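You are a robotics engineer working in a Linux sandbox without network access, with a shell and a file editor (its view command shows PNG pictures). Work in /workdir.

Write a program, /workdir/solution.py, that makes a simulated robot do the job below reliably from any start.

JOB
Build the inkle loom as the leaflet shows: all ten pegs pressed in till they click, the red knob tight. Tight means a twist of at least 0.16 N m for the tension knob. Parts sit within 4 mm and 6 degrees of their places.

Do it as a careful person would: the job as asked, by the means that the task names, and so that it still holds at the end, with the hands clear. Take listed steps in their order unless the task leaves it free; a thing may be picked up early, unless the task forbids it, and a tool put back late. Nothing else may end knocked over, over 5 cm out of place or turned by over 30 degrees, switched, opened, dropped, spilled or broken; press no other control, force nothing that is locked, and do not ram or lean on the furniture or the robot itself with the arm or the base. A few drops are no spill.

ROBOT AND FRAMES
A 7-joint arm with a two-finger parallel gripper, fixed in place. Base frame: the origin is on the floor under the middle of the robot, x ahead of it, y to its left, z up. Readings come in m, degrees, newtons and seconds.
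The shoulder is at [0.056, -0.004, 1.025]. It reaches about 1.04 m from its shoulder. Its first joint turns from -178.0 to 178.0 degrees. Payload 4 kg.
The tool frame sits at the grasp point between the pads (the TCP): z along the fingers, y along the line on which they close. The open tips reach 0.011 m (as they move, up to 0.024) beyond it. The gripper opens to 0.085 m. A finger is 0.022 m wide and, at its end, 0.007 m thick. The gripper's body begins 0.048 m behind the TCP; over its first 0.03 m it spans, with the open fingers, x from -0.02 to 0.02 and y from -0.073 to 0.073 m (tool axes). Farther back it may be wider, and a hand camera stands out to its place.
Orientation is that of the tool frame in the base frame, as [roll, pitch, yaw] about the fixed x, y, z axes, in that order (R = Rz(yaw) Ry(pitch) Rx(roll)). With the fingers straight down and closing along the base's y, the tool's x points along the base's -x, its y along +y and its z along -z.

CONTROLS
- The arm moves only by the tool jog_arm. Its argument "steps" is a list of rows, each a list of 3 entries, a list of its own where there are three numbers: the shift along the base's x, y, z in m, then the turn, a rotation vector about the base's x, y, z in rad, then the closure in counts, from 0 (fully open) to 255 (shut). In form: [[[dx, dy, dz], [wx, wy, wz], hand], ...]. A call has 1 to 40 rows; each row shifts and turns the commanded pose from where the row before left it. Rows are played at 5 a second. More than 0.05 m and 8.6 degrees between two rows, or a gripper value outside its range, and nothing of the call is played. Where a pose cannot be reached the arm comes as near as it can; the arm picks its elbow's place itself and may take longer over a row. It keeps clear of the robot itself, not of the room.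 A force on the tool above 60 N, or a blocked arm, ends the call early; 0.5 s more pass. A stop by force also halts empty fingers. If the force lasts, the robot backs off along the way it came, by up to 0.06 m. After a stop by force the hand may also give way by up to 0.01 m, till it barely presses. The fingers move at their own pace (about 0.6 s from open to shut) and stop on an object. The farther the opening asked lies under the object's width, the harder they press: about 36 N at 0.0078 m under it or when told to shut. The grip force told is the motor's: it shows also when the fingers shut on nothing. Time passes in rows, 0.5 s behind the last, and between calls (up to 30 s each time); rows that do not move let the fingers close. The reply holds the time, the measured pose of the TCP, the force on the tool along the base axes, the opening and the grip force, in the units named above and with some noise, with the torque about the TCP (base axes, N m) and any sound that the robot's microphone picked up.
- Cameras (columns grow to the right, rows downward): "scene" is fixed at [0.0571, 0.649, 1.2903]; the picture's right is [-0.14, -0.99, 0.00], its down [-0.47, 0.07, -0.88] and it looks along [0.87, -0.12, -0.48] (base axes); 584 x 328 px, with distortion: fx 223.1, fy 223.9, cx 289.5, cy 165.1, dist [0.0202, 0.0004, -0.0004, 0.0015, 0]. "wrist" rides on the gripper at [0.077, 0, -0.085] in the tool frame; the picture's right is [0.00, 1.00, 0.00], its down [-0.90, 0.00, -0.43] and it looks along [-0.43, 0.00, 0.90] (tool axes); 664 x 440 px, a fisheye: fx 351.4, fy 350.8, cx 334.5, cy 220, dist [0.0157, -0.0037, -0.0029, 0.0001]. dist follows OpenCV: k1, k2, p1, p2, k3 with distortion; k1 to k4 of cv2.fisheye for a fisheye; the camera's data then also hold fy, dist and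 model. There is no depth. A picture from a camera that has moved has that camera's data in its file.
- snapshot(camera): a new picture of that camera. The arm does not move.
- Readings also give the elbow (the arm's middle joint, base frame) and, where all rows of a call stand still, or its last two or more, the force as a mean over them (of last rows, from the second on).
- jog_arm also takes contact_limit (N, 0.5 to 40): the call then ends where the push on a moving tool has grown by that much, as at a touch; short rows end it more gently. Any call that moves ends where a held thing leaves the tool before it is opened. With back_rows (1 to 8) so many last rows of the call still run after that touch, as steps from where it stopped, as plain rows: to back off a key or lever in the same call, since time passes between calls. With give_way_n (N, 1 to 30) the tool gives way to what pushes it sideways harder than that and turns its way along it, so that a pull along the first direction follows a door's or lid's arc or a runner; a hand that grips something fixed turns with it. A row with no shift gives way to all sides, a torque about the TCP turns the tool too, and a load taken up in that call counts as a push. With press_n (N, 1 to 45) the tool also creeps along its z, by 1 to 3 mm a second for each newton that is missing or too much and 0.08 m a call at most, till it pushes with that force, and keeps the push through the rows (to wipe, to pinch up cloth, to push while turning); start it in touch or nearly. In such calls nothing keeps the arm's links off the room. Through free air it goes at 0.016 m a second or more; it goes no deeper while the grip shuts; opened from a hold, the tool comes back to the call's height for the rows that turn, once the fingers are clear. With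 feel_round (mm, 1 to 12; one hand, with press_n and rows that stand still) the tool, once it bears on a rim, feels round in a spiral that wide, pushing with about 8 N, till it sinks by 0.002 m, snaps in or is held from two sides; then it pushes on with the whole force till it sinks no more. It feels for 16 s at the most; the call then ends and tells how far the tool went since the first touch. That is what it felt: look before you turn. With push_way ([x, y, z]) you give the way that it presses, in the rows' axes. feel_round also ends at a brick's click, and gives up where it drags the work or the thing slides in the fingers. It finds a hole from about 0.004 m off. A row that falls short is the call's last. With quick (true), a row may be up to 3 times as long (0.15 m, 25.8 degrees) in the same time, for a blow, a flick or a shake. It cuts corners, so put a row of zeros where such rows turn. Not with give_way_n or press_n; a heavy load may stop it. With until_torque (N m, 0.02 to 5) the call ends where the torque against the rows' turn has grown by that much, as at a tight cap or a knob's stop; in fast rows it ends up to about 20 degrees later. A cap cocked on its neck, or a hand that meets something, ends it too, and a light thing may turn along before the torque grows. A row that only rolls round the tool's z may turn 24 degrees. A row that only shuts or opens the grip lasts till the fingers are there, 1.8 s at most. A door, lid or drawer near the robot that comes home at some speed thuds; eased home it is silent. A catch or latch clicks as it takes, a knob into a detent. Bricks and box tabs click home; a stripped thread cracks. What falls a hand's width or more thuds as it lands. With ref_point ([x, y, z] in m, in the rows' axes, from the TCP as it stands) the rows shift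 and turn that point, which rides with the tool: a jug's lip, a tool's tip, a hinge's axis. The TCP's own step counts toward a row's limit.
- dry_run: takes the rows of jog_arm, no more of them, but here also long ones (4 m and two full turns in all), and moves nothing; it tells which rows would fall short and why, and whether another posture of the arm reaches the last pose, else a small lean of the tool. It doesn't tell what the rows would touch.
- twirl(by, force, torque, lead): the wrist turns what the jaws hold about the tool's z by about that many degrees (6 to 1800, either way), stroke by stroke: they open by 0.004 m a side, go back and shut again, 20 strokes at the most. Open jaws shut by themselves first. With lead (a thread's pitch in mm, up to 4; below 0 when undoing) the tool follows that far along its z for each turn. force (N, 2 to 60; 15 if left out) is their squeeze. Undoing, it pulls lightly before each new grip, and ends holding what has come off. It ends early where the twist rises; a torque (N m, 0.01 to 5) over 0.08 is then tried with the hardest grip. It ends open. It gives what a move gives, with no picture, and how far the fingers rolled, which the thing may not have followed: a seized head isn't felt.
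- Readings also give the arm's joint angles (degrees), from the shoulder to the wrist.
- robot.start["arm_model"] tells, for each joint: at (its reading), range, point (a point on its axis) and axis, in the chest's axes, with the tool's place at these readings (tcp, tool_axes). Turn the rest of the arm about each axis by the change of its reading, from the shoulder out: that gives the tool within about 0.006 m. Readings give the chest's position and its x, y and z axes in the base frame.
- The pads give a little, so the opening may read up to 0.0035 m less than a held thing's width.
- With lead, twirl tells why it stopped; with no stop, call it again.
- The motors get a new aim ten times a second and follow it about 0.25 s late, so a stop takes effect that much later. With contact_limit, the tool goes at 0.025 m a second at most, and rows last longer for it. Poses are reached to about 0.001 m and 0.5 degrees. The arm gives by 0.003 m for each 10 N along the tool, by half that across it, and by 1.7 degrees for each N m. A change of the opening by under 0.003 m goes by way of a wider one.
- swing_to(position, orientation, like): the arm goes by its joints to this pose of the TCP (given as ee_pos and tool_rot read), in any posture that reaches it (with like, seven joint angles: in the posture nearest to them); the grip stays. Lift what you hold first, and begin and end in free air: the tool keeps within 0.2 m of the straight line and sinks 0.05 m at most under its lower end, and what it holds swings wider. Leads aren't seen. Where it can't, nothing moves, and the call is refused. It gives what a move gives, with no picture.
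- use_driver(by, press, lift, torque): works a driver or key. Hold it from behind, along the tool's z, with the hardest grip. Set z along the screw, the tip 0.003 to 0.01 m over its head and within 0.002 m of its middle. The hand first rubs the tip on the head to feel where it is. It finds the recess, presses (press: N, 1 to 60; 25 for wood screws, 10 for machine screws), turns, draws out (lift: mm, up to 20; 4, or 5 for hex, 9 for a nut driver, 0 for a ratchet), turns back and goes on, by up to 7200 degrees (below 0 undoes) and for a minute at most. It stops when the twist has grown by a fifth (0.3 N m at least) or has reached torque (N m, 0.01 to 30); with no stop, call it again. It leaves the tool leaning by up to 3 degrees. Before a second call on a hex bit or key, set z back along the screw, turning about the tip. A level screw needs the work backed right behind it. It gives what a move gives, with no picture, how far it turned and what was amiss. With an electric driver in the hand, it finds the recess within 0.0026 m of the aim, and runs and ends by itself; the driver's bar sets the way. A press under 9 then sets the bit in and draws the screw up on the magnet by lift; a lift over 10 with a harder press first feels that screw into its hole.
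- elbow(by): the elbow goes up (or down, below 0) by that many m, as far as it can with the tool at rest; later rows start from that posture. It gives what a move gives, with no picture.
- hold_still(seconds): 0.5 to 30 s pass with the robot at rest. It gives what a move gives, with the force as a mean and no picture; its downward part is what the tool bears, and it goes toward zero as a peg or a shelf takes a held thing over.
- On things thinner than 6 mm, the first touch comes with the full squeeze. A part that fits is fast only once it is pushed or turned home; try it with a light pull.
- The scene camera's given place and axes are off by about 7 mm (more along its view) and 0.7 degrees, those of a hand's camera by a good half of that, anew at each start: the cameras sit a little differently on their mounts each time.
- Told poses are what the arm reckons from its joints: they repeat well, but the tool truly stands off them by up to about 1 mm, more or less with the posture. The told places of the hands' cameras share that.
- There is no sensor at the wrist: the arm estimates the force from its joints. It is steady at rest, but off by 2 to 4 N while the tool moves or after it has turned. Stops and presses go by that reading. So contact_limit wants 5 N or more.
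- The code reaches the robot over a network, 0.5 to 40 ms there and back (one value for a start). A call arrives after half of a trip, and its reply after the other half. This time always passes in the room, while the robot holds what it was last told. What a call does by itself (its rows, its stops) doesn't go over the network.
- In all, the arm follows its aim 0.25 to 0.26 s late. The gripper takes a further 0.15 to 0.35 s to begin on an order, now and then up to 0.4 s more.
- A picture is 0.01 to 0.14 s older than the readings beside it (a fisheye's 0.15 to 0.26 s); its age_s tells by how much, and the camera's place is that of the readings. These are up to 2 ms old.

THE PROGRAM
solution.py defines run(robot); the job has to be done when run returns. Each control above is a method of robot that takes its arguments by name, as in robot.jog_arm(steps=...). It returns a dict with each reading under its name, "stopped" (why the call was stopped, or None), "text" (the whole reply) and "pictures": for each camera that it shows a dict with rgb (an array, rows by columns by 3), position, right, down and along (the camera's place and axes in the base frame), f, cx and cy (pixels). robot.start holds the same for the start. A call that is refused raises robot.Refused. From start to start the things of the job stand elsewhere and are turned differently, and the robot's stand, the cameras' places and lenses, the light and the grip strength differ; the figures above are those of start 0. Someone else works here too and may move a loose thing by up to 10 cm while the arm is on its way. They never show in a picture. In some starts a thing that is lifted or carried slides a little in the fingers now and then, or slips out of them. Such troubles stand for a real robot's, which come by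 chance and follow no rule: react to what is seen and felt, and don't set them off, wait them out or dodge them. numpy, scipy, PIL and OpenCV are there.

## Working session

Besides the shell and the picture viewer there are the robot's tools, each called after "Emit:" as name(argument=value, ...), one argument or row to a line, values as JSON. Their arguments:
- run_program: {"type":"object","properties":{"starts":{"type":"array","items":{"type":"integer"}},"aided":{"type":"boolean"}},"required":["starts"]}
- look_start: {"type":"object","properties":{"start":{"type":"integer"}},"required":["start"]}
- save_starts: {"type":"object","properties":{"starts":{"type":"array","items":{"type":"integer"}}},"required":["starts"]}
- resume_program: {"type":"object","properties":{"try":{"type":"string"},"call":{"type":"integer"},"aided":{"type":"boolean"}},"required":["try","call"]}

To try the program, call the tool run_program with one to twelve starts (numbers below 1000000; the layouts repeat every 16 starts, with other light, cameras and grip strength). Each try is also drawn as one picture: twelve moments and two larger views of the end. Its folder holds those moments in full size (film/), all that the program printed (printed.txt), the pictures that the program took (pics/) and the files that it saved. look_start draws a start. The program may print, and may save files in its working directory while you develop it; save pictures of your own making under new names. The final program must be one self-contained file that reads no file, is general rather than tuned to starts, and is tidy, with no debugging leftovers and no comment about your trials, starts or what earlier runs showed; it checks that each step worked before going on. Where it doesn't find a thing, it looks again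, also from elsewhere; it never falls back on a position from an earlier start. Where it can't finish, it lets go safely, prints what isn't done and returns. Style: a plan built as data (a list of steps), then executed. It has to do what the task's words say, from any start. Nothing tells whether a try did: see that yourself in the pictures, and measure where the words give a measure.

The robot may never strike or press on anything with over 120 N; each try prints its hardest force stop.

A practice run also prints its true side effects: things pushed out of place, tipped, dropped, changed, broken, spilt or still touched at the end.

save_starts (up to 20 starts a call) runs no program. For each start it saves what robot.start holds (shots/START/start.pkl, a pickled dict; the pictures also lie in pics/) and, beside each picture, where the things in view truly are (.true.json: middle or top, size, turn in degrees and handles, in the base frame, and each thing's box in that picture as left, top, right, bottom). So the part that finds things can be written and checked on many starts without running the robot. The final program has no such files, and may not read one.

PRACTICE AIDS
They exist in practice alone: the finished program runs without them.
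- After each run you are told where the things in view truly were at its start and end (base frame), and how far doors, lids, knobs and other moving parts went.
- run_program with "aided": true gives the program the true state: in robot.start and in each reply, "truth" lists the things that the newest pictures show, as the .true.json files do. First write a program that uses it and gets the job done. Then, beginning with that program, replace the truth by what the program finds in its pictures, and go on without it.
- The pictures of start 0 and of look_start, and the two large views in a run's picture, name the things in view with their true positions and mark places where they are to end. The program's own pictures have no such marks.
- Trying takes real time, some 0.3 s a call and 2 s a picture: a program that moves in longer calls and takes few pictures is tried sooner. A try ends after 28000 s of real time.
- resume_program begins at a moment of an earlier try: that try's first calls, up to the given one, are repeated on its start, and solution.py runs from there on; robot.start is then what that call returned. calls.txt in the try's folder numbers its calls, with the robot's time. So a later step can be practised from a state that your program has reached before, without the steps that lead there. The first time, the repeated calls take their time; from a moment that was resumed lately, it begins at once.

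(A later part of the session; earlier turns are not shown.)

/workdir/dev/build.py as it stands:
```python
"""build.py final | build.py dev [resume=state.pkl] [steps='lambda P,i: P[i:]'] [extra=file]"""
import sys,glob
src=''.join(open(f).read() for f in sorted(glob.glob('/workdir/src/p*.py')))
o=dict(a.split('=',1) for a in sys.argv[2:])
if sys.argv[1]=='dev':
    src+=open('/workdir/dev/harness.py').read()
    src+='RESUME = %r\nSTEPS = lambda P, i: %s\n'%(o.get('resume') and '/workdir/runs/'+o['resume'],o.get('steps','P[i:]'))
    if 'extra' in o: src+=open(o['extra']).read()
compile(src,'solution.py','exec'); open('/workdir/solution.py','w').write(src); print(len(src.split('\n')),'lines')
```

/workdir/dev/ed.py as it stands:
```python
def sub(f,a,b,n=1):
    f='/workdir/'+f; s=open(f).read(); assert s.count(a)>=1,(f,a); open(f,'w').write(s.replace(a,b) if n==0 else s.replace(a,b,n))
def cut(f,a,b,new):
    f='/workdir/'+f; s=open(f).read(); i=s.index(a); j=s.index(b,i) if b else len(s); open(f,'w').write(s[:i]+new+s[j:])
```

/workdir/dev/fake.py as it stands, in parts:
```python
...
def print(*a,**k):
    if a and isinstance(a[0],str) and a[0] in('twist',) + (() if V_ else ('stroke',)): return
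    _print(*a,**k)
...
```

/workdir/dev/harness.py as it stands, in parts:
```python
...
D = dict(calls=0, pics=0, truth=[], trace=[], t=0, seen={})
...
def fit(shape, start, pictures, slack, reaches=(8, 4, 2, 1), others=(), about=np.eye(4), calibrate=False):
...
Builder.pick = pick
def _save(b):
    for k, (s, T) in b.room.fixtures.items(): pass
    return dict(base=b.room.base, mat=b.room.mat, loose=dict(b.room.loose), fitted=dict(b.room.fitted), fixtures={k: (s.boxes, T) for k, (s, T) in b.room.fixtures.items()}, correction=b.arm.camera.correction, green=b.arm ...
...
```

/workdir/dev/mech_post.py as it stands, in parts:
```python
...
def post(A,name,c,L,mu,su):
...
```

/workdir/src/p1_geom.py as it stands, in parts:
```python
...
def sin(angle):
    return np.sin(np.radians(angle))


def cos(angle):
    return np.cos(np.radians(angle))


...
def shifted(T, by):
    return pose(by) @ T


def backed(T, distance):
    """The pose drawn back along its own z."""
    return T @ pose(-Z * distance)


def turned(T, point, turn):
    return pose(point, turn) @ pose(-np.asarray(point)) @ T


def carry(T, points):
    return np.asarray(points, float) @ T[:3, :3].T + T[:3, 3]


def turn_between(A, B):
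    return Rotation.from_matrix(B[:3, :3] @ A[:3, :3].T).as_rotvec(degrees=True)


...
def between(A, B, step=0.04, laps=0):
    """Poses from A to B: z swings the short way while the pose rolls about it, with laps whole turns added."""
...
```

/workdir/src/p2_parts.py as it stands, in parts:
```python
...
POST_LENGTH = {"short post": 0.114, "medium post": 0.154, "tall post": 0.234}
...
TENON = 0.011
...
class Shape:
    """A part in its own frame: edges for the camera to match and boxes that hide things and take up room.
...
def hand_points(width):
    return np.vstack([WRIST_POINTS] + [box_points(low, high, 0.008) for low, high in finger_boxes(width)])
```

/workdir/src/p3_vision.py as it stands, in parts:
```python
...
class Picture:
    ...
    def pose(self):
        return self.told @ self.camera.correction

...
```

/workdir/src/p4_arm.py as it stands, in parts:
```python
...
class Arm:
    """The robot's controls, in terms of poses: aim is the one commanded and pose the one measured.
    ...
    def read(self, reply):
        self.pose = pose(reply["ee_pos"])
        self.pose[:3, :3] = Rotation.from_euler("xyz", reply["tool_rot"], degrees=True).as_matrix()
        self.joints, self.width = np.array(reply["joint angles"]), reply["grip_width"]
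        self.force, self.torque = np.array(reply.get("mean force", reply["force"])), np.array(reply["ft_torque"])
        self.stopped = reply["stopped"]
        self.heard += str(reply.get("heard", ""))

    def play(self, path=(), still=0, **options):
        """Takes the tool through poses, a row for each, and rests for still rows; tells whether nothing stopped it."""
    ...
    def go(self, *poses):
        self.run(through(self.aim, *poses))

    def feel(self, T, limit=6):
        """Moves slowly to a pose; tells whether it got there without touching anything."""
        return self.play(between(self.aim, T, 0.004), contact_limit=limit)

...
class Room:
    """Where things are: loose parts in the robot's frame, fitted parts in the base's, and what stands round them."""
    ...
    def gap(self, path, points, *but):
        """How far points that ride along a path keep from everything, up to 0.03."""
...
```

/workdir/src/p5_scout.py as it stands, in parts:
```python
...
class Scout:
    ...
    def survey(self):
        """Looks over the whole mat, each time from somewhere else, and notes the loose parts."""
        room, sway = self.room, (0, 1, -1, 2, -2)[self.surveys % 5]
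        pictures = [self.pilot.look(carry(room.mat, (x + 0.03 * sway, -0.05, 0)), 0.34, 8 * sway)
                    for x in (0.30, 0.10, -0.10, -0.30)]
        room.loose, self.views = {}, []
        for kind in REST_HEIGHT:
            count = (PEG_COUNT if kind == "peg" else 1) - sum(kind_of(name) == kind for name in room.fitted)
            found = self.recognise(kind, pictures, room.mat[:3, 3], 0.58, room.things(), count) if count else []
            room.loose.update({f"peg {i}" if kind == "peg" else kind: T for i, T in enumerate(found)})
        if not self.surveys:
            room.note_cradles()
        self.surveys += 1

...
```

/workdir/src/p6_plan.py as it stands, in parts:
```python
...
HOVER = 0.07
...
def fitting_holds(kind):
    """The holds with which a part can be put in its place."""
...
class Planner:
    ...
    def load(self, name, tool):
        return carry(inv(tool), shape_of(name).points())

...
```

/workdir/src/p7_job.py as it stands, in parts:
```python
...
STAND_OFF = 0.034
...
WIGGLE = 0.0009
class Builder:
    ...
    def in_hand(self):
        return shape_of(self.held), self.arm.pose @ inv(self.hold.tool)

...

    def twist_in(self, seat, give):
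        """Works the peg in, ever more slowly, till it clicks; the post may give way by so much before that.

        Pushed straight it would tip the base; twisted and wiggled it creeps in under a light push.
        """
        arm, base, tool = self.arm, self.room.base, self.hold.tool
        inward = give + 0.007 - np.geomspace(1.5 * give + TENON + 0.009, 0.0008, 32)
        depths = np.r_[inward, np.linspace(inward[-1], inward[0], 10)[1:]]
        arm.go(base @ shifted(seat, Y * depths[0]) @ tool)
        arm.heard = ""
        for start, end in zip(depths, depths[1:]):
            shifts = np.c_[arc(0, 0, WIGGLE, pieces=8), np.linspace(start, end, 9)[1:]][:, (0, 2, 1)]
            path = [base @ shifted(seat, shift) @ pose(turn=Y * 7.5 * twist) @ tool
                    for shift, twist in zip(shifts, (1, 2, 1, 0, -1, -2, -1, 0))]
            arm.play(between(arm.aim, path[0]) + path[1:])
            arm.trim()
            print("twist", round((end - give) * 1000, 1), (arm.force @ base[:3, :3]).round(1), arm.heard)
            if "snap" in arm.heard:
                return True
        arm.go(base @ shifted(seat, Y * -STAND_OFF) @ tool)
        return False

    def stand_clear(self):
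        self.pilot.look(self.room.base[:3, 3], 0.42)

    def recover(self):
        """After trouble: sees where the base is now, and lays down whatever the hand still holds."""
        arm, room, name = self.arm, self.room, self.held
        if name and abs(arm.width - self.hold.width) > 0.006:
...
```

View /workdir/runs/027_start29/film.png

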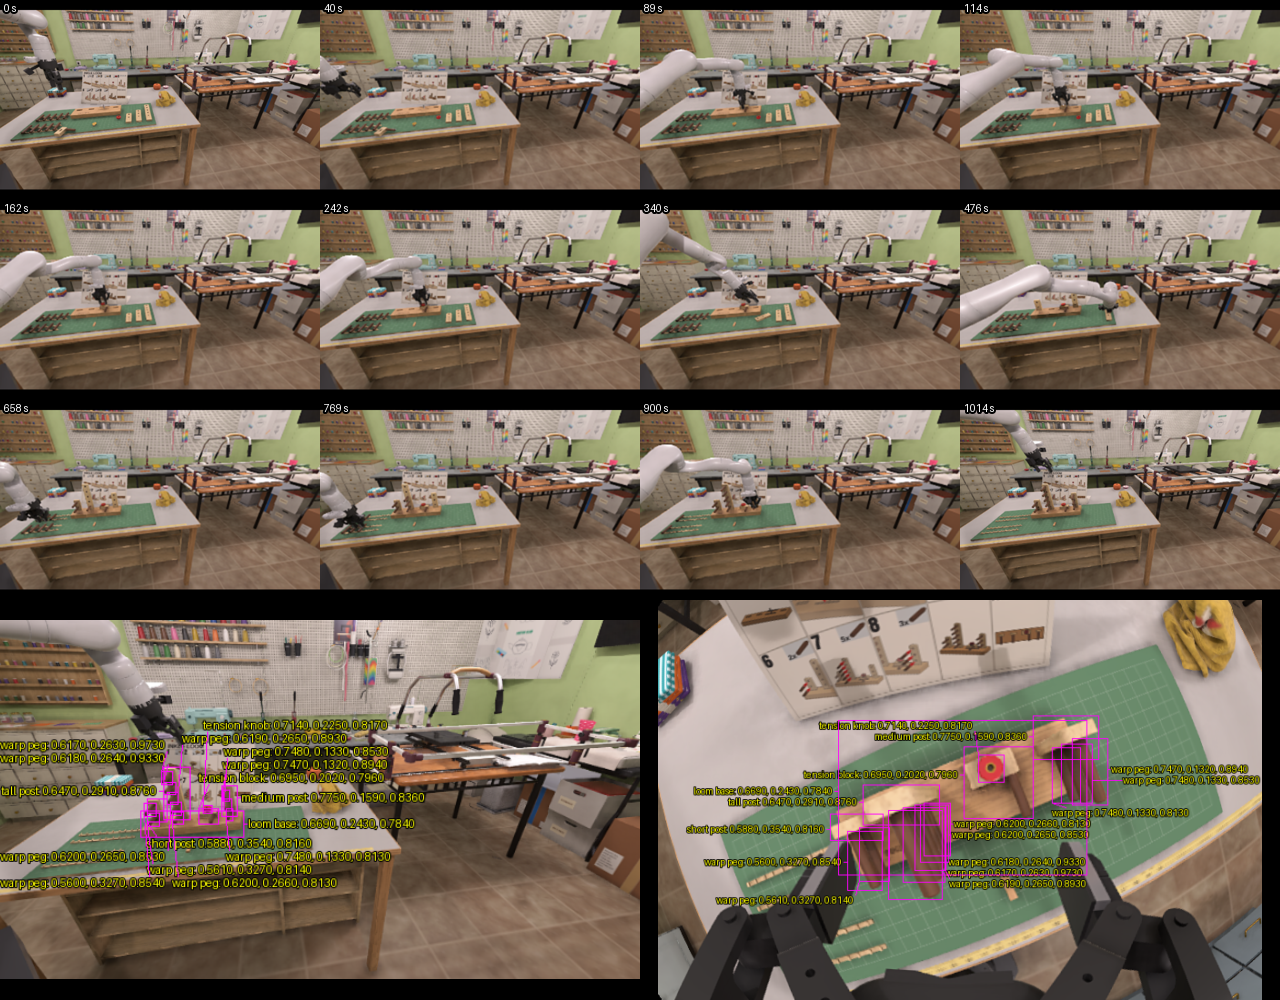

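```bash
cd /workdir; cat > tmp/g.py <<'EOF'
exec(open('/workdir/dev/replay.py').read())
def last_state(d): return pickle.load(open(sorted(glob.glob('/workdir/runs/'+d+'/state_*.pkl'),key=lambda f:int(f.split('_')[-1][:-4]))[-1],'rb'))
for d in ('027_start32','027_start42'):
    st=last_state(d); room=Room(st['base'],st['mat'],st['loose'],st['fitted'])
    for k,(boxes,T) in st['fixtures'].items():
        sh=Shape(1); sh.boxes=boxes; room.fixtures[k]=sh,T
    for n,T in room.loose.items():
        h=fitting_holds('peg')[0]; tool=T@h.tool; way=[backed(tool,x) for x in (0,0.015,0.035,HOVER)]
        print(n,carry(inv(room.mat),T[:3,3])*1000,turn_between(room.mat,T),'gap %.4f'%room.gap(way,hand_points(h.opening),n))
        for k in list(room.fixtures)+list(room.loose):
            g=room.gap(way,hand_points(h.opening),n,*[x for x in list(room.fixtures)+list(room.loose)+list(room.fitted)+['base'] if x!=k])
            if g<0.003: print('    ',k,'%.4f'%g, carry(inv(room.mat),room.fixtures[k][1][:3,3])*1000 if k in room.fixtures else '',turn_between(room.mat,room.fixtures[k][1]) if k in room.fixtures else '')
    for k,(s,T) in room.fixtures.items():
        if 'rack' in k: print(k,carry(inv(room.mat),T[:3,3])*1000,turn_between(room.mat,T))
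EOF
python3 tmp/g.py; grep -v '^    c' runs/027_start32/log.txt | grep -A12 'recognise.*peg' | head -14
```

```text
peg 0 [-386.05   67.33   19.98] [-5.35  5.25  4.  ] gap 0.0062
peg 2 [-347.53   71.24   11.26] [ 0.   -0.    0.17] gap -0.0024
     mat 0.0022 [ 0. -0.  0.] [0. 0. 0.]
     peg 0 -0.0024  
peg 4 [-349.22  -59.81    9.76] [ 0.  -0.   0.4] gap 0.0007
     mat 0.0007 [ 0. -0.  0.] [0. 0. 0.]
peg 9 [-391.51  -59.72    9.45] [ 0.   -0.    0.81] gap 0.0004
     mat 0.0004 [ 0. -0.  0.] [0. 0. 0.]
rack of peg 1 [-348.28  -59.34   10.32] [ 0.   -0.   -0.05]
rack of peg 2 [-306.15  -59.42   13.46] [ 0.   -0.   -0.14]
rack of peg 3 [-348.41   70.61   11.42] [ 0.   -0.    0.25]
rack of peg 4 [-390.08   70.63   12.02] [ 0.   -0.   -0.21]
rack of peg 5 [-306.16   70.64   11.04] [ 0.   -0.   -0.29]
rack of peg 6 [-264.21   70.58   11.17] [ 0.   -0.    0.07]
rack of peg 7 [-263.97  -59.7     9.85] [ 0.   -0.   -0.24]
rack of peg 8 [-222.19   70.46   11.73] [ 0.   -0.   -0.08]
rack of peg 9 [-222.25  -59.26   11.85] [ 0.   -0.    0.01]
peg 2 [-386.97   11.05   19.29] [  -7.04   -7.2  -176.87] gap -0.0034
     leaflet -0.0006 [  0. 185.   0.] [-8.53  8.44 -0.  ]
     rack of peg 0 -0.0034 [-390.57   70.84   12.87] [ 0.   -0.    0.18]
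     rack of peg 5 0.0002 [-348.62   70.74   13.09] [ 0.   -0.    0.09]
peg 4 [-348.46  -57.13   11.71] [ 0.   -0.    0.14] gap -0.0013
     mat 0.0027 [ 0.  0. -0.] [0. 0. 0.]
     peg 9 -0.0013  
peg 9 [-384.78 -117.89   23.96] [  0.     0.   179.13] gap 0.0037
rack of peg 0 [-390.57   70.84   12.87] [ 0.   -0.    0.18]
rack of peg 1 [-306.8   -58.66   11.98] [ 0.   -0.   -0.04]
rack of peg 2 [-390.84  -58.64   12.21] [ 0.   -0.    0.08]
rack of peg 3 [-264.82  -58.82   11.84] [ 0.   -0.    0.17]
rack of peg 4 [-348.8   -58.56   12.14] [ 0.   -0.   -0.05]
rack of peg 5 [-348.62   70.74   13.09] [ 0.   -0.    0.09]
rack of peg 6 [-306.93   70.48   12.87] [ 0.   -0.    0.41]
rack of peg 7 [-264.96   70.47   12.7 ] [ 0.   -0.    0.04]
rack of peg 8 [-222.93  -58.73   12.35] [ 0.   -0.    0.04]
  recognise#70 peg [7, 8, 9, 10] 10 of 10 cpu 1.4
       [-393.2 -139.9  -32.9]  err [ -2.9  -0.7 -10.8] yaw -43.7/-45 tilt 0.0/90
       [-348.3 -139.3  -23.7]  err [-0.3 -0.1 -1.6] yaw -45.0/-45 tilt 0.0/90
       [-306.2 -139.3  -20.5]  err [0.  0.5 1.6] yaw -45.1/-45 tilt 0.0/90
       [-348.3   -9.3  -22.6]  err [-0.3 -0.3 -0.5] yaw -44.7/-45 tilt 0.0/90
       [-390.2   -9.3  -22. ]  err [ 0.2 -0.3  0.1] yaw -45.2/-45 tilt 0.0/90
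       [-306.3   -9.3  -23. ]  err [-0.1  0.5 -0.9] yaw -45.3/-45 tilt 0.0/90
       [-264.1   -9.3  -22.8]  err [ 0.3 -0.3 -0.7] yaw -44.9/-45 tilt 0.0/90
       [-264.  -139.6  -24.1]  err [ 0.4 -0.5 -2.1] yaw -45.2/-45 tilt 0.0/90
       [-222.2   -9.4  -22.3]  err [-0.1 -0.4 -0.2] yaw -45.1/-45 tilt 0.0/90
       [-222.2 -139.1  -22.2]  err [-0.1 -0.  -0.1] yaw -45.0/-45 tilt 0.0/90
STEP 1 set the tension block over the stud call 30 t 40.0 cpu 19
    pic 11 off [0.5 0.1 0.3] 0.34
--
```

```bash
cd /workdir; awk '/STEP 14/,/STEP 15/' runs/027_start42/log.txt | grep -v '^twist' | cut -c1-170 | head -100
```

```text
STEP 14 press peg 5 into the tall post call 631 t 885.7 cpu 64
    c632 t888.1  try_route<travel n9  [-107.   717.4  867.4] F [0.1 1.7 0.8] w85.2 q [  50   65  -37   37 -143  -83  -46]   
    pic 120 off [-0.4  0.4 -0.3] 0.06
    c635 t890.9  try_route<travel n8  [-83.5 721.6 866.4] F [-0.3 -1.1 -1. ] w85.2 q [  42   67  -48   37 -139  -84   19]   
    pic 121 off [-0.3 -0.1 -0.5] 0.16
  recognise#494 peg [120, 121] 1 of 1 cpu 0.3
       [-354.2  -18.9  -22.2]  err [ 0.8 -0.2 -0.4] yaw -44.4/-45 tilt 0.0/90
  pick peg 5 tilt 15 w 0.014 cost 0
    c638 t893.9  try_route<travel n6  [-96.6 703.4 846.8] F [-0.6  0.6  3. ] w25.6 q [  41   56  -38   68 -137  -55  -38]   
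    pic 122 off [ 0.8  0.1 -0.1] 0.33
  fit#496 confirm peg [120, 121, 122] sup 0.85 n415 moved [-0.1  0.2  0.1] [-0.2  0.  -0. ] err [ 0.8  0.  -0.4] yaw -44.5/-45 tilt 0.2/90
  fit#497 confirm peg [122] sup 0.88 n138 moved [-0.1  0.1 -0. ] [-0.  -0.  -0.2] err [ 0.6  0.1 -0.4] yaw -44.6/-45 tilt 0.0/90
    c641 t895.6  pick<pick n2  [-97.  716.7 801.2] F [-0.8 -0.7  1.1] w25.6 q [  43   60  -34   66 -136  -51  -39]   
    c642 t897.3  feel<pick n6 {'contact_limit': 6} [-97.9 722.7 780.4] F [ 1.3  1.9 -0.6] w25.6 q [  43   62  -34   65 -135  -50  -39]   
    c643 t898.4  grip<pick n1  [-96.9 722.2 780.3] F [ 0.5  1.6 -0.6] w14.9 q [  43   62  -34   66 -135  -50  -39]   
    c644 t899.4  pick<pick n2  [-97.1 722.3 840.1] F [ 0.4  0.4 -0.3] w14.9 q [  42   58  -37   63 -138  -56  -36]   
    c645 t902.0  try_route<travel n10  [ 204.6  669.5 1063.8] F [ 0.1  0.8 -1.9] w14.9 q [  12   45  -46   47 -148  -84   -2]   
    pic 123 off [ 0.2  0.3 -0. ] 0.29
  fit#499 check_hold peg [123] sup 0.80 n53 moved [-0.1  0.9  1.1] [-0.1 -0.  -0. ] err [ 0.1 -0.2 -0. ] yaw -47.3/-47 tilt 2.0/88
  fit#500 refit base [123] sup 1.00 n314 moved [-0.   0.3  0.1] [ 0. -0. -0.] at [257.1 742.2 785.1] yaw -47.09
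    c648 t903.6  press_peg<attempt n2  [205.3 680.  992.3] F [0.4 1.  0.8] w14.9 q [  11   48  -46   56 -147  -73   -5]   
    pic 124 off [ 0.2  0.6 -0.4] 0.28
  fit#502 find_hole hole [124] sup 1.00 n18 moved [-2.2 -4.5 -0. ] [ 0.  0. -0.] 
    c651 t905.1  twist_in<press_peg n1  [203.8 696.4 993.1] F [-1.5  0.6  0.1] w14.9 q [  13   50  -45   51 -146  -76   -4]   
    c652 t907.3  twist_in<press_peg n8  [203.9 701.  992.7] F [0.9 1.2 0.9] w14.9 q [  13   52  -48   49 -144  -77   -5]   
    c653 t909.4  twist_in<press_peg n8  [204.4 702.9 993.2] F [-1.3  1.6 -1.2] w14.4 q [  13   52  -48   49 -143  -77   -5]   
    c654 t911.5  twist_in<press_peg n8  [204.4 705.3 993. ] F [ 1.2  0.1 -1.2] w14.4 q [  14   52  -48   48 -142  -78   -5]   
    c655 t913.6  twist_in<press_peg n8  [204.4 708.2 992.8] F [0.1 1.7 0.1] w14.4 q [  15   53  -47   46 -144  -78   -3]   
    c656 t915.8  twist_in<press_peg n8  [204.9 710.8 992.5] F [ 0.4 -0.1 -1.6] w14.4 q [  15   53  -47   46 -143  -79   -4]   
    c657 t917.9  twist_in<press_peg n8  [204.8 712.2 992.5] F [-1.  -0.8 -2.8] w14.4 q [  15   53  -47   45 -143  -79   -4]   
    c658 t920.0  twist_in<press_peg n8  [204.6 714.2 992.4] F [-1.3 -0.8 -3.3] w14.4 q [  16   53  -46   45 -144  -79   -3]   
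    c659 t922.1  twist_in<press_peg n8  [204.4 715.1 993.1] F [-0.6  0.1 -2. ] w14.4 q [  16   53  -46   44 -144  -79   -3]   
    c660 t924.2  twist_in<press_peg n8  [205.3 716.9 993.1] F [ 0.5  0.9 -1.7] w14.4 q [  16   53  -45   44 -145  -79   -2]   
    c661 t926.4  twist_in<press_peg n8  [204.9 718.  993.2] F [ 0.1 -1.2 -1.4] w14.4 q [  16   54  -45   43 -144  -80   -2]   
    c662 t928.5  twist_in<press_peg n8  [204.7 718.8 993. ] F [-0.6 -0.7 -1.2] w14.4 q [  16   54  -46   43 -144  -79   -3]   
    c663 t930.6  twist_in<press_peg n8  [204.6 720.6 992.8] F [-3.3 -2.7 -0.6] w14.4 q [  17   54  -44   43 -145  -79   -2]   
    c664 t932.7  twist_in<press_peg n8  [205.2 721.5 993.2] F [ 0.1 -0.3 -1. ] w14.4 q [  17   54  -45   42 -145  -80   -2]   
    c665 t934.8  twist_in<press_peg n8  [205.  721.2 993.3] F [ 0.3 -1.7 -1.8] w14.4 q [  17   54  -43   42 -146  -80   -2]   
    c666 t936.9  twist_in<press_peg n8  [205.3 722.7 993.2] F [ 0.3 -0.8  0.3] w14.4 q [  17   54  -44   42 -145  -80   -2]   
    c667 t939.0  twist_in<press_peg n8  [204.8 722.7 993.2] F [-0.5 -0.2 -2.6] w14.4 q [  17   55  -46   42 -143  -80   -3]   
    c668 t941.1  twist_in<press_peg n8  [205.1 723.3 993. ] F [-1.7 -1.4 -1. ] w14.4 q [  17   55  -47   41 -143  -81   -3]   
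    c669 t943.2  twist_in<press_peg n8  [205.1 724.3 992.8] F [ 0.2  0.6 -0.7] w14.4 q [  17   55  -48   41 -142  -80   -3]   
    c670 t945.4  twist_in<press_peg n8  [204.8 724.3 992.8] F [-0.8  0.2 -0.9] w14.4 q [  17   55  -46   41 -143  -80   -3]   
    c671 t947.5  twist_in<press_peg n8  [205.3 725.4 993. ] F [-1.3 -1.1 -3.5] w14.4 q [  17   55  -46   40 -143  -81   -2]   
    c672 t949.6  twist_in<press_peg n8  [205.3 725.4 992.8] F [-0.4 -0.4 -3.2] w14.4 q [  18   54  -45   41 -144  -80   -2]   
    c673 t951.7  twist_in<press_peg n8  [205.1 725.6 992.9] F [-0.7 -3.   0.8] w14.4 q [  17   55  -45   41 -144  -80   -2]   
    c674 t953.8  twist_in<press_peg n8  [204.9 725.8 993.1] F [-1.1  0.5 -1.4] w14.4 q [  17   55  -46   40 -143  -81   -2]   
    c675 t955.9  twist_in<press_peg n8  [205.4 725.3 993.1] F [-1.3 -0.4 -1. ] w14.4 q [  18   55  -44   40 -145  -81   -1]   
    c676 t958.1  twist_in<press_peg n8  [204.8 726.5 993.2] F [-1.1 -0.8 -0.7] w14.4 q [  18   55  -45   40 -144  -81   -2]   
    c677 t960.2  twist_in<press_peg n8  [204.8 726.1 993.1] F [-2.1 -1.1 -1.9] w14.4 q [  18   55  -45   40 -144  -81   -2]   
    c678 t962.3  twist_in<press_peg n8  [204.6 726.8 993.1] F [-2.1 -0.4 -0.2] w14.4 q [  18   55  -44   40 -145  -80   -1]   
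    c679 t964.4  twist_in<press_peg n8  [204.8 727.  993.1] F [-1.1 -2.  -1.8] w14.4 q [  18   55  -44   40 -145  -80   -2]   
    c680 t966.5  twist_in<press_peg n8  [204.8 726.8 993.1] F [-0.4 -2.  -1.3] w14.4 q [  18   54  -43   40 -146  -80   -1]   
    c681 t968.6  twist_in<press_peg n8  [204.8 726.8 993.1] F [-0.9 -0.4 -1.1] w14.4 q [  17   55  -47   40 -143  -81   -3]   
    c682 t970.7  twist_in<press_peg n8  [205.3 726.5 993.2] F [-0.8 -0.5  0. ] w14.4 q [  17   55  -47   40 -142  -81   -2]   
    c683 t972.8  twist_in<press_peg n8  [204.  723.3 992.6] F [-0.5 -0.1 -0.8] w14.4 q [  17   54  -46   42 -144  -80   -3]   
    c684 t975.0  twist_in<press_peg n8  [204.8 720.4 992.8] F [-1.8 -1.1 -1.9] w14.4 q [  16   54  -46   42 -143  -80   -3]   
    c685 t977.1  twist_in<press_peg n8  [204.7 717.1 993.1] F [-1.1  0.4 -2.3] w14.4 q [  16   54  -47   44 -143  -79   -4]   
    c686 t979.2  twist_in<press_peg n8  [205.1 713.8 993.7] F [-0.7  0.8 -0.9] w14.4 q [  16   53  -45   44 -145  -79   -3]   
    c687 t981.5  twist_in<press_peg n8  [204.7 709.6 993.2] F [ 1.3  0.6 -0.2] w14.4 q [  14   52  -46   47 -144  -77   -4]   
    c688 t983.6  twist_in<press_peg n8  [203.4 706.1 992.4] F [ 1.  2. -1.] w14.4 q [  14   52  -47   48 -144  -78   -4]   
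    c689 t985.7  twist_in<press_peg n8  [203.8 703.3 993.1] F [-0.6  2.4 -1.5] w14.4 q [  14   51  -45   49 -146  -77   -4]   
    c690 t987.8  twist_in<press_peg n8  [204.  699.3 994.2] F [0.8 1.7 0. ] w14.4 q [  14   51  -46   50 -145  -76   -4]   
    c691 t989.9  twist_in<press_peg n8  [204.  697.1 992.6] F [-0.1  0.8  0.6] w14.4 q [  14   50  -45   51 -146  -75   -4]   
    c692 t990.6  twist_in<press_peg n1  [202.9 678.5 994. ] F [ 0.9  1.1 -1.1] w14.4 q [  11   48  -46   56 -147  -73   -5]   
    c693 t991.6  try_route<travel n2  [ 204.   668.1 1063.3] F [-0.6  1.1 -0.5] w14.4 q [  12   45  -47   48 -148  -84   -2]   
    pic 125 off [-0.  -0.4  0.2] 0.08
  fit#504 check_hold peg [125] sup 0.87 n55 moved [-0.1 -1.2 -0. ] [0.9 0.  0. ] err [ 0.3 -0.5  0.4] yaw -47.1/-47 tilt 1.1/89
  fit#505 refit base [125] sup 1.00 n312 moved [-0.2  1.4  0.1] [ 0.  -0.  -0.1] at [256.9 743.6 785.1] yaw -47.22
    c696 t993.2  press_peg<attempt n2  [205.2 682.1 993. ] F [0.4 0.4 0.6] w14.4 q [  12   49  -46   54 -146  -75   -5]   
    pic 126 off [ 0.3 -0.3 -0.4] 0.25
  fit#507 find_hole hole [126] sup 1.00 n18 moved [-1.9 -4.5 -0. ] [ 0. -0.  0.] 
    c699 t994.8  twist_in<press_peg n1  [203.4 699.5 995.4] F [ 0.8  0.6 -0.4] w14.4 q [  15   51  -45   48 -145  -78   -4]   
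    c700 t996.9  twist_in<press_peg n8  [203.9 703.  995.1] F [-1.3  1.4 -0.3] w14.4 q [  15   51  -44   47 -146  -78   -3]   
    c701 t999.0  twist_in<press_peg n8  [204.5 706.  994.9] F [ 0.2  2.1 -0.5] w14.4 q [  15   53  -47   45 -143  -80   -4]   
    c702 t1001.1  twist_in<press_peg n8  [204.6 709.1 993.8] F [-0.6  0.9  0.8] w14.4 q [  15   54  -48   45 -143  -80   -4]   
    c703 t1003.2  twist_in<press_peg n8  [204.  710.9 994.1] F [-0.4  1.5  1.1] w14.4 q [  16   54  -48   44 -142  -81   -4]   
    c704 t1005.3  twist_in<press_peg n8  [204.7 713.1 994.4] F [ 1.1  1.1 -0.2] w14.4 q [  16   54  -46   43 -144  -81   -3]   
    c705 t1007.4  twist_in<press_peg n8  [204.5 714.7 994.1] F [ 0.5  0.6 -0.1] w14.4 q [  16   54  -47   42 -143  -81   -3]   
    c706 t1009.5  twist_in<press_peg n8  [205.  716.8 994.4] F [ 0.1 -1.  -2.1] w14.4 q [  17   55  -47   41 -143  -82   -3]   
    c707 t1011.7  twist_in<press_peg n8  [205.2 718.1 994.4] F [-1.4  0.1 -1.9] w14.4 q [  17   54  -45   41 -144  -81   -2]   
    c708 t1013.8  twist_in<press_peg n8  [204.9 719.4 994.1] F [ 0.1 -0.4 -0.3] w14.4 q [  17   55  -46   41 -144  -81   -2]   
    c709 t1015.9  twist_in<press_peg n8  [204.9 721.1 994.3] F [-2.5  0.7 -0.7] w14.4 q [  17   55  -46   40 -143  -82   -2]   
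    c710 t1018.0  twist_in<press_peg n8  [204.4 722.3 994.5] F [-1.1 -0.6  0.7] w14.4 q [  18   55  -44   39 -145  -82   -2]   
    c711 t1020.1  twist_in<press_peg n8  [205.  723.3 994.6] F [-1.6 -0.4 -2. ] w14.4 q [  18   55  -45   39 -144  -82   -2]   
    c712 t1022.2  twist_in<press_peg n8  [205.3 724.1 994.5] F [-1.2 -0.8 -0.8] w14.4 q [  18   55  -43   40 -146  -81   -1]   
    c713 t1024.4  twist_in<press_peg n8  [205.6 724.5 994.7] F [-1.1 -1.1 -1.3] w14.4 q [  18   55  -44   38 -145  -82   -1]   
    c714 t1026.5  twist_in<press_peg n8  [205.3 725.9 994.6] F [-0.5 -1.3  0.6] w14.4 q [  18   55  -44   38 -145  -82   -1]   
    c715 t1028.6  twist_in<press_peg n8  [205.4 725.4 994.5] F [-0.4 -1.8 -1.4] w14.4 q [  19   55  -42   38 -146  -82    0]   
    c716 t1030.8  twist_in<press_peg n8  [205.3 726.8 994.6] F [-0.2 -1.6  0.2] w14.4 q [  18   56  -46   38 -142  -83   -2] snap  
    c717 t1031.9  grip<release n1  [205.  726.8 993.2] F [0.1 0.  0.1] w26.4 q [  18   56  -46   38 -142  -83   -2]   
    c718 t1032.8  release<press_peg n2  [ 204.6  711.8 1062.6] F [-0.3  3.  -0.2] w26.4 q [  20   53  -47   29 -143  -93    1]   
STEP 15 press peg 1 into the medium post call 718 t 1032.8 cpu 65
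```

```bash
cd /workdir; grep -B10 -A14 'did not get round' runs/027_start29/log.txt | cut -c1-190
```

```text
       [313.  -89.2 -25.9]  err [-1.2  0.2 -0.4] yaw -45.1/-45 tilt 0.0/0
  pick medium post tilt 15 w 0.04 cost 8
    c267 t383.1  try_route<travel n10  [612.  523.2 843.8] F [-1.  -0.1  0.4] w60.1 q [  1  70  50  33 120 -82  70]   
    pic 56 off [ 0.9 -1.   0.4] 0.23
  fit#219 confirm medium post [54, 55, 56] sup 0.85 n952 moved [0.  0.  0.2] [0.1 0.3 0. ] err [-1.2  0.2 -0.1] yaw -45.1/-45 tilt 0.4/0
  fit#220 confirm medium post [56] sup 1.00 n282 moved [ 0.1 -0.   0.1] [0. 0. 0.] err [-1.1  0.2 -0.1] yaw -45.1/-45 tilt 0.0/0
    c270 t385.1  pick<pick n2  [611.6 536.6 797.9] F [ 0.9 -0.9  0.3] w60.1 q [  2  74  49  33 119 -78  70]   
    c271 t387.1  feel<pick n6 {'contact_limit': 6} [611.5 540.2 782.1] F [-0.6  0.1  0.5] w60.5 q [  2  75  49  32 119 -77  69]  stopped in row 6: the force on the tool changed by as much as
    c272 t387.8  grip<release n1  [611.6 540.5 782.2] F [-0.3  0.8  0.1] w60.1 q [  2  75  49  32 119 -77  69]   
    c273 t388.8  release<pick n2  [611.  522.9 849.5] F [ 0.1  1.7 -0.5] w60.1 q [  2  70  50  34 120 -82  70]   
TROUBLE c273 p56 the fingers did not get round the medium post
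stand the medium post in its mortise: the fingers did not get round the medium post
    c274 t393.9  try_route<travel n22  [ 303.5  609.5 1053.7] F [-0.4  0.4 -6.4] w85.0 q [  48   45   77   73  112  -86 -107]   
    pic 57 off [-0.1 -0.2 -1.1] 0.23
  fit#222 refit base [57] sup 0.98 n453 moved [-1.   0.6  0.2] [-0.   0.   0.1] at [299.1 643.8 784.9] yaw -46.05
    c277 t397.0  try_route<travel n8  [558.2 555.8 892.2] F [-2.  -2.3 -6.7] w85.0 q [  38   72   86   67  110  -64 -151]   
    pic 58 off [ 0.1 -0.6 -0.2] 0.25
    c280 t399.5  try_route<travel n5  [613.4 494.5 893.5] F [-2.4 -2.  -5. ] w85.0 q [  12   63   67   67   93  -76 -134]   
    pic 59 off [ 0.4 -0.2 -0. ] 0.07
  recognise#229 medium post [58, 59] 1 of 1 cpu 0.6
       [291.6  -8.4 -27.9]  err [-0.7  0.7 -1.1] yaw -43.0/-43 tilt 0.0/0
  pick medium post tilt 30 w 0.04 cost 35
    c283 t405.2  try_route<change_posture n8  [ 431.2  349.9 1080.5] F [-2.1 -0.8 -4.9] w60.1 q [  39   32   93   98  118  -83 -126]   
    c284 t416.2 swing_to swing<change_posture n0 {'like': [-16.808834733370965, 14.26131611469534, -1.0129434642072503e-14, 91.23243837093747, -30.041932441220943, 63.61962598153484, 74.7703
    c285 t418.8  try_route<travel n10  [592.1 581.8 840.7] F [-1.1 -2.1 -6. ] w60.1 q [-10  64   0  44 -30  58  70]   
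    pic 60 off [ 0.  -0.8  0.2] 0.16
--
       [-261.3 -144.6  -21.8]  err [-0.9  0.1 -0.6] yaw -45.1/-45 tilt 0.0/90
  pick peg 5 tilt 15 w 0.014 cost 0
    c463 t657.4  try_route<travel n3  [ 35.3 473.1 847.1] F [-2.1  0.8  0.5] w26.1 q [  95   44   75  123  -70   50 -114]   
    pic 93 off [ 0.1  0.2 -0.5] 0.13
  fit#324 confirm peg [91, 92, 93] sup 0.90 n414 moved [0.  0.  0.1] [-0.7  0.  -0. ] err [-0.8  0.1 -0.5] yaw -45.2/-45 tilt 0.7/90
  fit#325 confirm peg [93] sup 0.92 n138 moved [ 0.  0. -0.] [-0.   0.  -0.1] err [-0.8  0.2 -0.5] yaw -45.2/-45 tilt 0.0/90
    c466 t659.1  pick<pick n2  [ 35.6 485.  800.1] F [ 2.5  1.1 -1.6] w26.1 q [  90   50   68  123  -80   48 -108]   
    c467 t660.4  feel<pick n6 {'contact_limit': 6} [ 34.9 487.9 794.3] F [-3.9  1.5  2.6] w26.1 q [  89   51   67  123  -81   48 -107]  stopped in row 3: the force on the tool changed by as 
    c468 t661.1  grip<release n1  [ 35.1 487.8 794.2] F [-3.9  1.6  2.5] w26.1 q [  89   51   67  123  -81   48 -107]   
    c469 t662.0  release<pick n2  [ 35.7 468.9 861.7] F [-3.1 -1.1  1.8] w26.1 q [  96   43   77  123  -67   50 -116]   
TROUBLE c469 p93 the fingers did not get round the peg
press peg 2 into the tall post: the fingers did not get round the peg
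    c470 t666.6  try_route<travel n20  [ 287.2  613.8 1056.1] F [-3.5 -1.   0. ] w84.6 q [ 50  30  47  78 -31  57  22]   
    pic 94 off [ 0.9 -0.3  1. ] 0.27
  fit#327 refit base [94] sup 1.00 n195 moved [-0.5 -0.8  0.3] [ 0.  -0.   0.1] at [299.  643.9 784.9] yaw -46.14
    c473 t672.2  try_route<travel n21  [ 11.  494.6 865.1] F [-4.1 -0.1  1.2] w84.6 q [ 101   64   87   99  -52   75 -147]   
    pic 95 off [ 2.5 -0.3  0.3] 0.05
    c476 t674.3  try_route<travel n4  [ 63.9 496.8 864.7] F [-3.  -0.7  0.7] w84.6 q [  73   52   72   99  -59   82 -113]   
    pic 96 off [ 1.1  0.8 -0.1] 0.43
  recognise#332 peg [95, 96] 1 of 1 cpu 0.3
       [-260.8 -143.3  -22.8]  err [-0.6  0.2 -0.9] yaw -44.9/-45 tilt 0.0/90
  pick peg 5 tilt 15 w 0.014 cost 0
    c479 t677.1  try_route<travel n3  [ 36.2 474.3 846.5] F [-2.8  1.4  2.2] w26.1 q [  96   50   82  123  -73   58 -111]   
    pic 97 off [ 0.8  0.7 -0.2] 0.13
  fit#334 confirm peg [95, 96, 97] sup 0.91 n414 moved [-0.1  0.1  0. ] [-0.5  0.  -0.1] err [-0.7  0.3 -0.9] yaw -45.0/-45 tilt 0.5/90
  fit#335 confirm peg [97] sup 0.95 n138 moved [-0.1  0.  -0. ] [-0. -0. -0.] err [-0.8  0.3 -0.9] yaw -45.0/-45 tilt 0.0/90
```

```bash
cd /workdir; python3 - <<'EOF'
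exec(open('dev/ed.py').read())
f='src/p7_job.py'
cut(f,'    def twist_in(self','    def stand_clear(','''    def twist_in(self, seat, give):
        """Works the peg in, ever more slowly, till it clicks; the post may give way by so much before that.

        A straight push would tip the base over. Twisted and wiggled, the peg creeps in while the base barely tips.
        """
        arm, base = self.arm, self.room.base

        def tool_at(depth, phase):
            tipping = max(0, depth - give + 0.002) / POST_LENGTH["tall post"]
            peg = shifted(seat, (WIGGLE * cos(phase), depth, WIGGLE * sin(phase) + 0.044 * tipping))
            peg = turned(peg, peg[:3, 3], X * -np.degrees(tipping))
            return base @ peg @ pose(turn=Y * (abs((phase + 270) % 360 - 180) - 90) / 6) @ self.hold.tool

        inward = give + 0.007 - np.geomspace(1.5 * give + TENON + 0.009, 0.0008, 32)
        depths = np.r_[inward, np.linspace(inward[-1], inward[0], 10)[1:]]
        arm.go(tool_at(depths[0], 0))
        arm.heard = ""
        for start, end in zip(depths, depths[1:]):
            path = list(map(tool_at, np.linspace(start, end, 9)[1:], range(45, 361, 45)))
            arm.play(between(arm.aim, path[0]) + path[1:])
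            arm.trim()
            print("twist", round((end - give) * 1000, 1), (arm.force @ base[:3, :3]).round(1), arm.heard)
            if "snap" in arm.heard:
                return True
        arm.go(tool_at(-STAND_OFF, 0))
        return False

''')
sub('src/p4_arm.py','def feel(self, T, limit=6):','def feel(self, T, limit=9):')
sub('src/p5_scout.py','for x in (0.30, 0.10, -0.10, -0.30)]','for x in (0.34, 0.17, 0, -0.18, -0.36)]')
sub('dev/harness.py','def _save(b):','''_trim = Arm.trim
def trim(self):
    _trim(self)
    if sys._getframe(1).f_code.co_name != 'twist_in' or not D['now']: return
    b = D['builder']; c = carry(b.in_hand()[1], (0, -0.0295, 0)); pegs = [t for t in D['now'] if t['name'] == 'warp peg']; posts = [t for t in D['now'] if t['name'].endswith('post')]
    if not pegs or not posts: return
    me = min(pegs, key=lambda t: norm(c - t['centre'])); post = min(posts, key=lambda t: abs((c - t['centre']) @ _U))
    L = carry(inv(b.room.base), [t['centre'] for t in pegs if t is not me] + [np.zeros(3)]) * 1000; m = carry(inv(b.room.base), me['centre']) * 1000
    P = L[(np.abs(L[:, 0] - m[0]) < 20) & (L[:, 2] > 10)]; P = P[np.argsort(-P[:, 2])]; p = carry(inv(b.room.base), post['centre']) * 1000; lean = 90 - post['tilt']
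    if len(P) > 1: slope, hole = np.polyfit(np.round((m[2] - P[:, 2]) / 40), P, 1); lean = np.degrees(-slope[1] / 40)
    else: hole = p + (0, -37 + (m[2] - p[2]) * sin(lean), m[2] - p[2])
    print('    rel left', hole - m, 'lean %.1f' % lean, 'tilt', me['tilt'], 'post', p, 'bel', carry(inv(b.room.base), c) * 1000 - m)
Arm.trim = trim
def _save(b):''')
EOF
python3 -c "
for p in range(0,361,45): print((abs((p + 270) % 360 - 180) - 90) / 6, end=' ')"
cat > tmp/x_top.py <<'EOF'
_tw=Builder.twist_in
def twist_in(self,seat,give):
    self.arm.robot.snapshot(camera='scene')
    if not _tw(self,shifted(seat,(DX/1000,DY/1000,DZ/1000)),give): raise KeyError
    return True
Builder.twist_in=twist_in
DX,DY,DZ=0,0,-0.5
EOF
python3 dev/build.py dev resume=023_start26/state_335.pkl steps='P[i:i+1]' extra=tmp/x_top.py
```

```text
0.0 7.5 15.0 7.5 0.0 -7.5 -15.0 -7.5 0.0 1633 lines
```

Emit:
resume_program(
  try="023_start26",
  call=335,
  aided=true,
)

```text
start 26: the program ran to its end; ended at 601 s after 63 calls; force stops 0; side effects: loom peg is still touched; picture: runs/028_start26/film.png
truly, at the start (base frame, m): short post middle [0.87, 0.121, 0.758], turned 105.0 degrees; tall post middle [1.007, -0.031, 0.755], turned -163.0 degrees; medium post middle [0.635, 0.171, 0.758], turned -41.0 degrees; tension block middle [0.527, 0.315, 0.762], turned -45.0 degrees; brass washer middle [0.605, 0.237, 0.76], turned -45.0 degrees; warp peg middle [0.329, 0.527, 0.763], turned -45.0 degrees; warp peg middle [0.359, 0.497, 0.763], turned -45.0 degrees; warp peg middle [0.389, 0.468, 0.763], turned -45.0 degrees; warp peg middle [0.418, 0.438, 0.763], turned -45.0 degrees; warp peg middle [0.448, 0.408, 0.763], turned -45.0 degrees; warp peg middle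 [0.421, 0.619, 0.763], turned -45.0 degrees; warp peg middle [0.451, 0.589, 0.763], turned -45.0 degrees; warp peg middle [0.48, 0.56, 0.763], turned -45.0 degrees; warp peg middle [0.51, 0.53, 0.763], turned -45.0 degrees; warp peg middle [0.54, 0.5, 0.763], turned -45.0 degrees; tension knob middle [0.412, 0.324, 0.753], turned 112.0 degrees
truly, at the end (base frame, m): short post middle [0.624, 0.462, 0.816], turned -45.0 degrees; tall post middle [0.683, 0.4, 0.876], turned -45.0 degrees; medium post middle [0.814, 0.27, 0.836], turned -45.0 degrees; tension block middle [0.527, 0.315, 0.762], turned -45.0 degrees; brass washer middle [0.605, 0.237, 0.76], turned -45.0 degrees; warp peg middle [0.33, 0.527, 0.763], turned -45.0 degrees; warp peg middle [0.359, 0.498, 0.763], turned -45.0 degrees; warp peg middle [0.655, 0.373, 0.933], turned -46.0 degrees; warp peg middle [0.657, 0.374, 0.853], turned -46.0 degrees; warp peg middle [0.597, 0.435, 0.814], turned -45.0 degrees; warp peg middle [0.421, 0.619, 0.763], turned -45.0 degrees; warp peg middle [0.634, 0.349, 0.975], turned -46.0 degrees; warp peg middle [0.655, 0.373, 0.893], turned -46.0 degrees; warp peg middle [0.657, 0.375, 0.813], turned -45.0 degrees; warp peg middle [0.596, 0.434, 0.853], turned -45.0 degrees; tension knob middle [0.411, 0.324, 0.753], turned 111.0 degrees
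Traceback (most recent call last):
KeyError
END t 601.2 calls 398 pics 6 cpu 2
```

```bash
cd /workdir; cat > tmp/rel.sh <<'EOF'
grep -E '^(    rel|twist|STEP|TROUBLE|  fit.*(hold peg|find_hole))' runs/$1*/log.txt -h | awk '/^    rel/{r=$0;next} /^twist/{print $2, $NF=="snap"?"snap":"", r; next} {print}' | tr -s ' ' | cut -c1-150
EOF
bash tmp/rel.sh 028
```

```text
STEP 14 press peg 5 into the tall post call 336 t 492.2 cpu 0
 fit#9 check_hold peg [4] sup 0.70 n54 moved [0.1 0.2 0.3] [-0.2 -0. 0.1] err [-0.4 0.3 0.1] yaw -45.6/-46 tilt 2.1/88
 fit#12 find_hole hole [5] sup 1.00 n18 moved [ 0.1 -4. -0. ] [0. 0. 0.] 
-20.8 rel left [-1.9 10.2 -4.5] lean -0.8 tilt 91 post [-50.2 19.2 91.2] bel [ 0.2 0.5 -0. ]
-17.7 rel left [-0.4 9.5 -3. ] lean -0.1 tilt 91 post [-50.9 19.9 91.2] bel [ 0.4 -0. -0.3]
-15.0 rel left [-0.4 8.8 -1.5] lean 0.6 tilt 90 post [-49.5 21.3 91.2] bel [-0.1 -0.3 0.6]
-12.5 rel left [-0.1 9.2 -1. ] lean 1.3 tilt 90 post [-49.5 22.7 91.2] bel [ 0.2 -0.1 0.2]
-10.3 rel left [ 0.3 8.1 -1. ] lean 1.7 tilt 90 post [-49.5 22.7 91.2] bel [-0. 0.2 -0.3]
-8.4 rel left [-0.4 7.4 -1.5] lean 1.9 tilt 90 post [-48.8 23.4 91.2] bel [-0.7 0.2 -0.3]
-6.7 rel left [ 0.3 5.3 -0.5] lean 1.7 tilt 90 post [-49.5 22.7 91.2] bel [0.3 0.7 0.6]
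-5.2 rel left [ 0.3 3.9 -0.5] lean 1.9 tilt 90 post [-49.5 24.1 91.2] bel [-0.4 -0.2 0.5]
-3.8 rel left [-0. 2.8 -1. ] lean 2.0 tilt 90 post [-49.5 24.1 92.2] bel [ 0. -0.5 -0.3]
-2.6 rel left [ 0.3 3.9 -0. ] lean 2.3 tilt 90 post [-49.5 24.1 92.2] bel [-0. 0.2 -0.1]
-1.5 rel left [ 0.3 3.2 -0. ] lean 2.7 tilt 90 post [-49.5 25.6 92.2] bel [-0.4 -0.2 0.3]
-0.6 rel left [ 0.3 3.2 -0. ] lean 2.7 tilt 89 post [-49.5 25.6 92.2] bel [-0. 0.4 0.2]
0.3 rel left [-0. 3.5 -0. ] lean 3.0 tilt 89 post [-50.2 26.3 92.2] bel [-0.3 0.4 0.5]
1.0 rel left [-0.4 3.2 1. ] lean 3.3 tilt 89 post [-49.5 27. 92.2] bel [-0.2 -0.1 0.7]
1.7 rel left [-0.7 2.8 -0. ] lean 3.3 tilt 89 post [-49.5 27. 92.2] bel [ 0.1 -0.4 -0.2]
2.3 rel left [-0. 3.5 -0.5] lean 3.3 tilt 89 post [-50.3 27.7 92.2] bel [0.1 0.2 0.1]
2.8 rel left [ 0.3 3.2 -0.5] lean 3.3 tilt 89 post [-48.8 27.7 92.2] bel [-0.2 0. 0.2]
3.3 rel left [ 1. 3.2 -0. ] lean 4.0 tilt 89 post [-49.6 28.4 92.2] bel [ 0.3 -0.1 0. ]
3.7 rel left [ 1. 3.2 -0. ] lean 3.9 tilt 89 post [-49.6 28.4 92.2] bel [ 0.5 0.2 -0.1]
4.1 rel left [-0. 4.2 -0. ] lean 4.3 tilt 88 post [-49.6 28.4 92.2] bel [0.1 0.5 0.4]
4.4 rel left [-1.1 3.2 -1. ] lean 4.0 tilt 88 post [-49.6 28.4 92.2] bel [-0.2 -0.1 -0.4]
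4.7 rel left [-1.1 3.2 -1. ] lean 4.0 tilt 88 post [-49.6 28.4 92.2] bel [-0.4 -0.2 -0.3]
4.9 rel left [ 0.3 2.5 -0. ] lean 3.7 tilt 88 post [-49.6 29.8 92.2] bel [ 0.1 -0.2 -0.3]
5.2 rel left [-0. 4.2 -0. ] lean 4.4 tilt 88 post [-48.9 29.1 92.2] bel [ 0. 0.4 -0.2]
5.4 rel left [ 1. 3.2 -0.5] lean 4.0 tilt 88 post [-49.6 29.8 93.2] bel [ 0.4 0. -0. ]
5.6 rel left [ 1. 3.2 -0.5] lean 4.0 tilt 88 post [-49.6 29.8 93.2] bel [0.1 0.2 0.2]
5.7 rel left [-0.4 3.2 -0.5] lean 3.9 tilt 88 post [-49.6 29.8 93.2] bel [-0.2 0.2 0.2]
5.9 rel left [-0. 2.8 -0. ] lean 4.4 tilt 88 post [-49.6 29.8 93.2] bel [-0.2 -0.5 0.1]
6.0 rel left [ 0.3 2.5 -0.5] lean 3.9 tilt 88 post [-49.6 29.8 93.2] bel [ 0.1 -0.1 0.4]
6.1 rel left [-0. 2.8 -0. ] lean 4.3 tilt 88 post [-49.6 29.8 93.2] bel [ 0.2 -0.7 0.7]
6.2 rel left [-0.7 3.5 -0. ] lean 4.3 tilt 88 post [-49.6 29.8 93.2] bel [-0.2 0.3 0.5]
2.8 rel left [-0.7 2.8 -0.5] lean 3.4 tilt 89 post [-49.6 28.4 92.2] bel [-0.3 -0.5 0.4]
-0.6 rel left [-0. 2.8 -0.5] lean 2.4 tilt 89 post [-49.5 27. 92.2] bel [0.1 0. 0.6]
-4.0 rel left [ 0.3 2.5 -0.5] lean 1.7 tilt 90 post [-50.2 24.8 91.2] bel [-0.1 -0. 0.8]
-7.4 rel left [ 0.7 4.2 -0. ] lean 1.0 tilt 90 post [-49.5 24.1 91.2] bel [0.3 0.1 0.4]
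-10.7 rel left [-0. 4.2 -1. ] lean -0.1 tilt 90 post [-49.5 22.7 92.2] bel [-0.1 -0.8 0.6]
-14.1 rel left [-0.4 6. -2. ] lean -0.4 tilt 90 post [-49.5 21.3 92.2] bel [-0.4 -0.1 0.2]
-17.5 rel left [-0.1 5.7 -1. ] lean -1.4 tilt 90 post [-48.8 19.2 92.2] bel [ 0. -0.7 0.8]
-20.9 rel left [ 2.4 9.6 -2. ] lean -1.2 tilt 90 post [-48.1 19.9 91.2] bel [-0.2 -0.6 -0.1]
-24.3 rel left [-1.5 12.7 -2. ] lean -1.5 tilt 89 post [-50.2 19.2 91.2] bel [-0.3 -0.1 0.7]
```

```bash
cd /workdir; cat > tmp/x_top.py <<'EOF'
def twist_in(self,seat,give):
    arm,base=self.arm,self.room.base
    arm.robot.snapshot(camera='scene')
    def at(d,dx=0,dz=0,tw=0,pitch=0,yaw=0):
        tipping=max(0,d/1000+0.003)/0.234
        peg=shifted(seat,(dx/1000,give+d/1000,dz/1000+0.044*tipping)); peg=turned(peg,peg[:3,3],(pitch-np.degrees(tipping),0,yaw))
        return base@peg@pose(turn=Y*tw)@self.hold.tool
    tri=np.array((1,2,1,0,-1,-2,-1,0))/2; ph=np.arange(45,361,45)
    def cyc(path,**k):
        arm.play(between(arm.aim,path[0])+path[1:] if not k else path,**k)
    arm.go(at(-26)); arm.heard=''
    for d0,d1 in [(-26,-22),(-22,-19),(-19,-15),(-15,-11),(-11,-7),(-7,-4),(-4,-2)]:
        cyc([at(d0+(d1-d0)*(i+1)/8,0.9*cos(p),0.9*sin(p),15*t) for i,(p,t) in enumerate(zip(ph,tri))]); arm.trim(); print('twist',d1,arm.heard)
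    S={'still':lambda: cyc([at(-1)]*8),
       'base':lambda: cyc([at(-1,0.9*cos(p),0.9*sin(p),15*t) for p,t in zip(ph,tri)]),
       'slow':lambda: cyc([at(-1,tw=5*t) for t in tri]),
       'fast':lambda: cyc([at(-1,tw=36*t) for t in tri],quick=True),
       'cone':lambda: cyc([at(-1,pitch=4*sin(p),yaw=4*cos(p)) for p in ph]),
       'conetw':lambda: cyc([at(-1,tw=12*t,pitch=4*sin(p),yaw=4*cos(p)) for p,t in zip(ph,tri)]),
       'low':lambda: cyc([at(-1,0,-2-2*sin(p),15*t) for p,t in zip(ph,tri)]),
       'dither':lambda: cyc([at(-1,2*cos(p),2*sin(p),15*t) for p,t in zip(ph,tri)]),
       'ham10':lambda: cyc([at(d,tw=t) for d,t in ((-7,-4),(-13,-4),(7,4),(7,4),(-1,0))]),
       'ham15':lambda: cyc([at(d,tw=t) for d,t in ((-10,-4),(-18,-4),(12,4),(12,4),(-1,0))],quick=True)}
    for name,n in SEQ:
        for k in range(n):
            S[name](); arm.trim(); print('twist',name,arm.heard)
            if 'snap' in arm.heard: return True
    raise KeyError
Builder.twist_in=twist_in
SEQ=[('ham10',3),('ham15',3),('still',2),('slow',4),('cone',4),('fast',4),('low',4),('dither',4)]
EOF
python3 dev/build.py dev resume=023_start26/state_335.pkl steps='P[i:i+1]' extra=tmp/x_top.py
```

```text
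1656 lines
```

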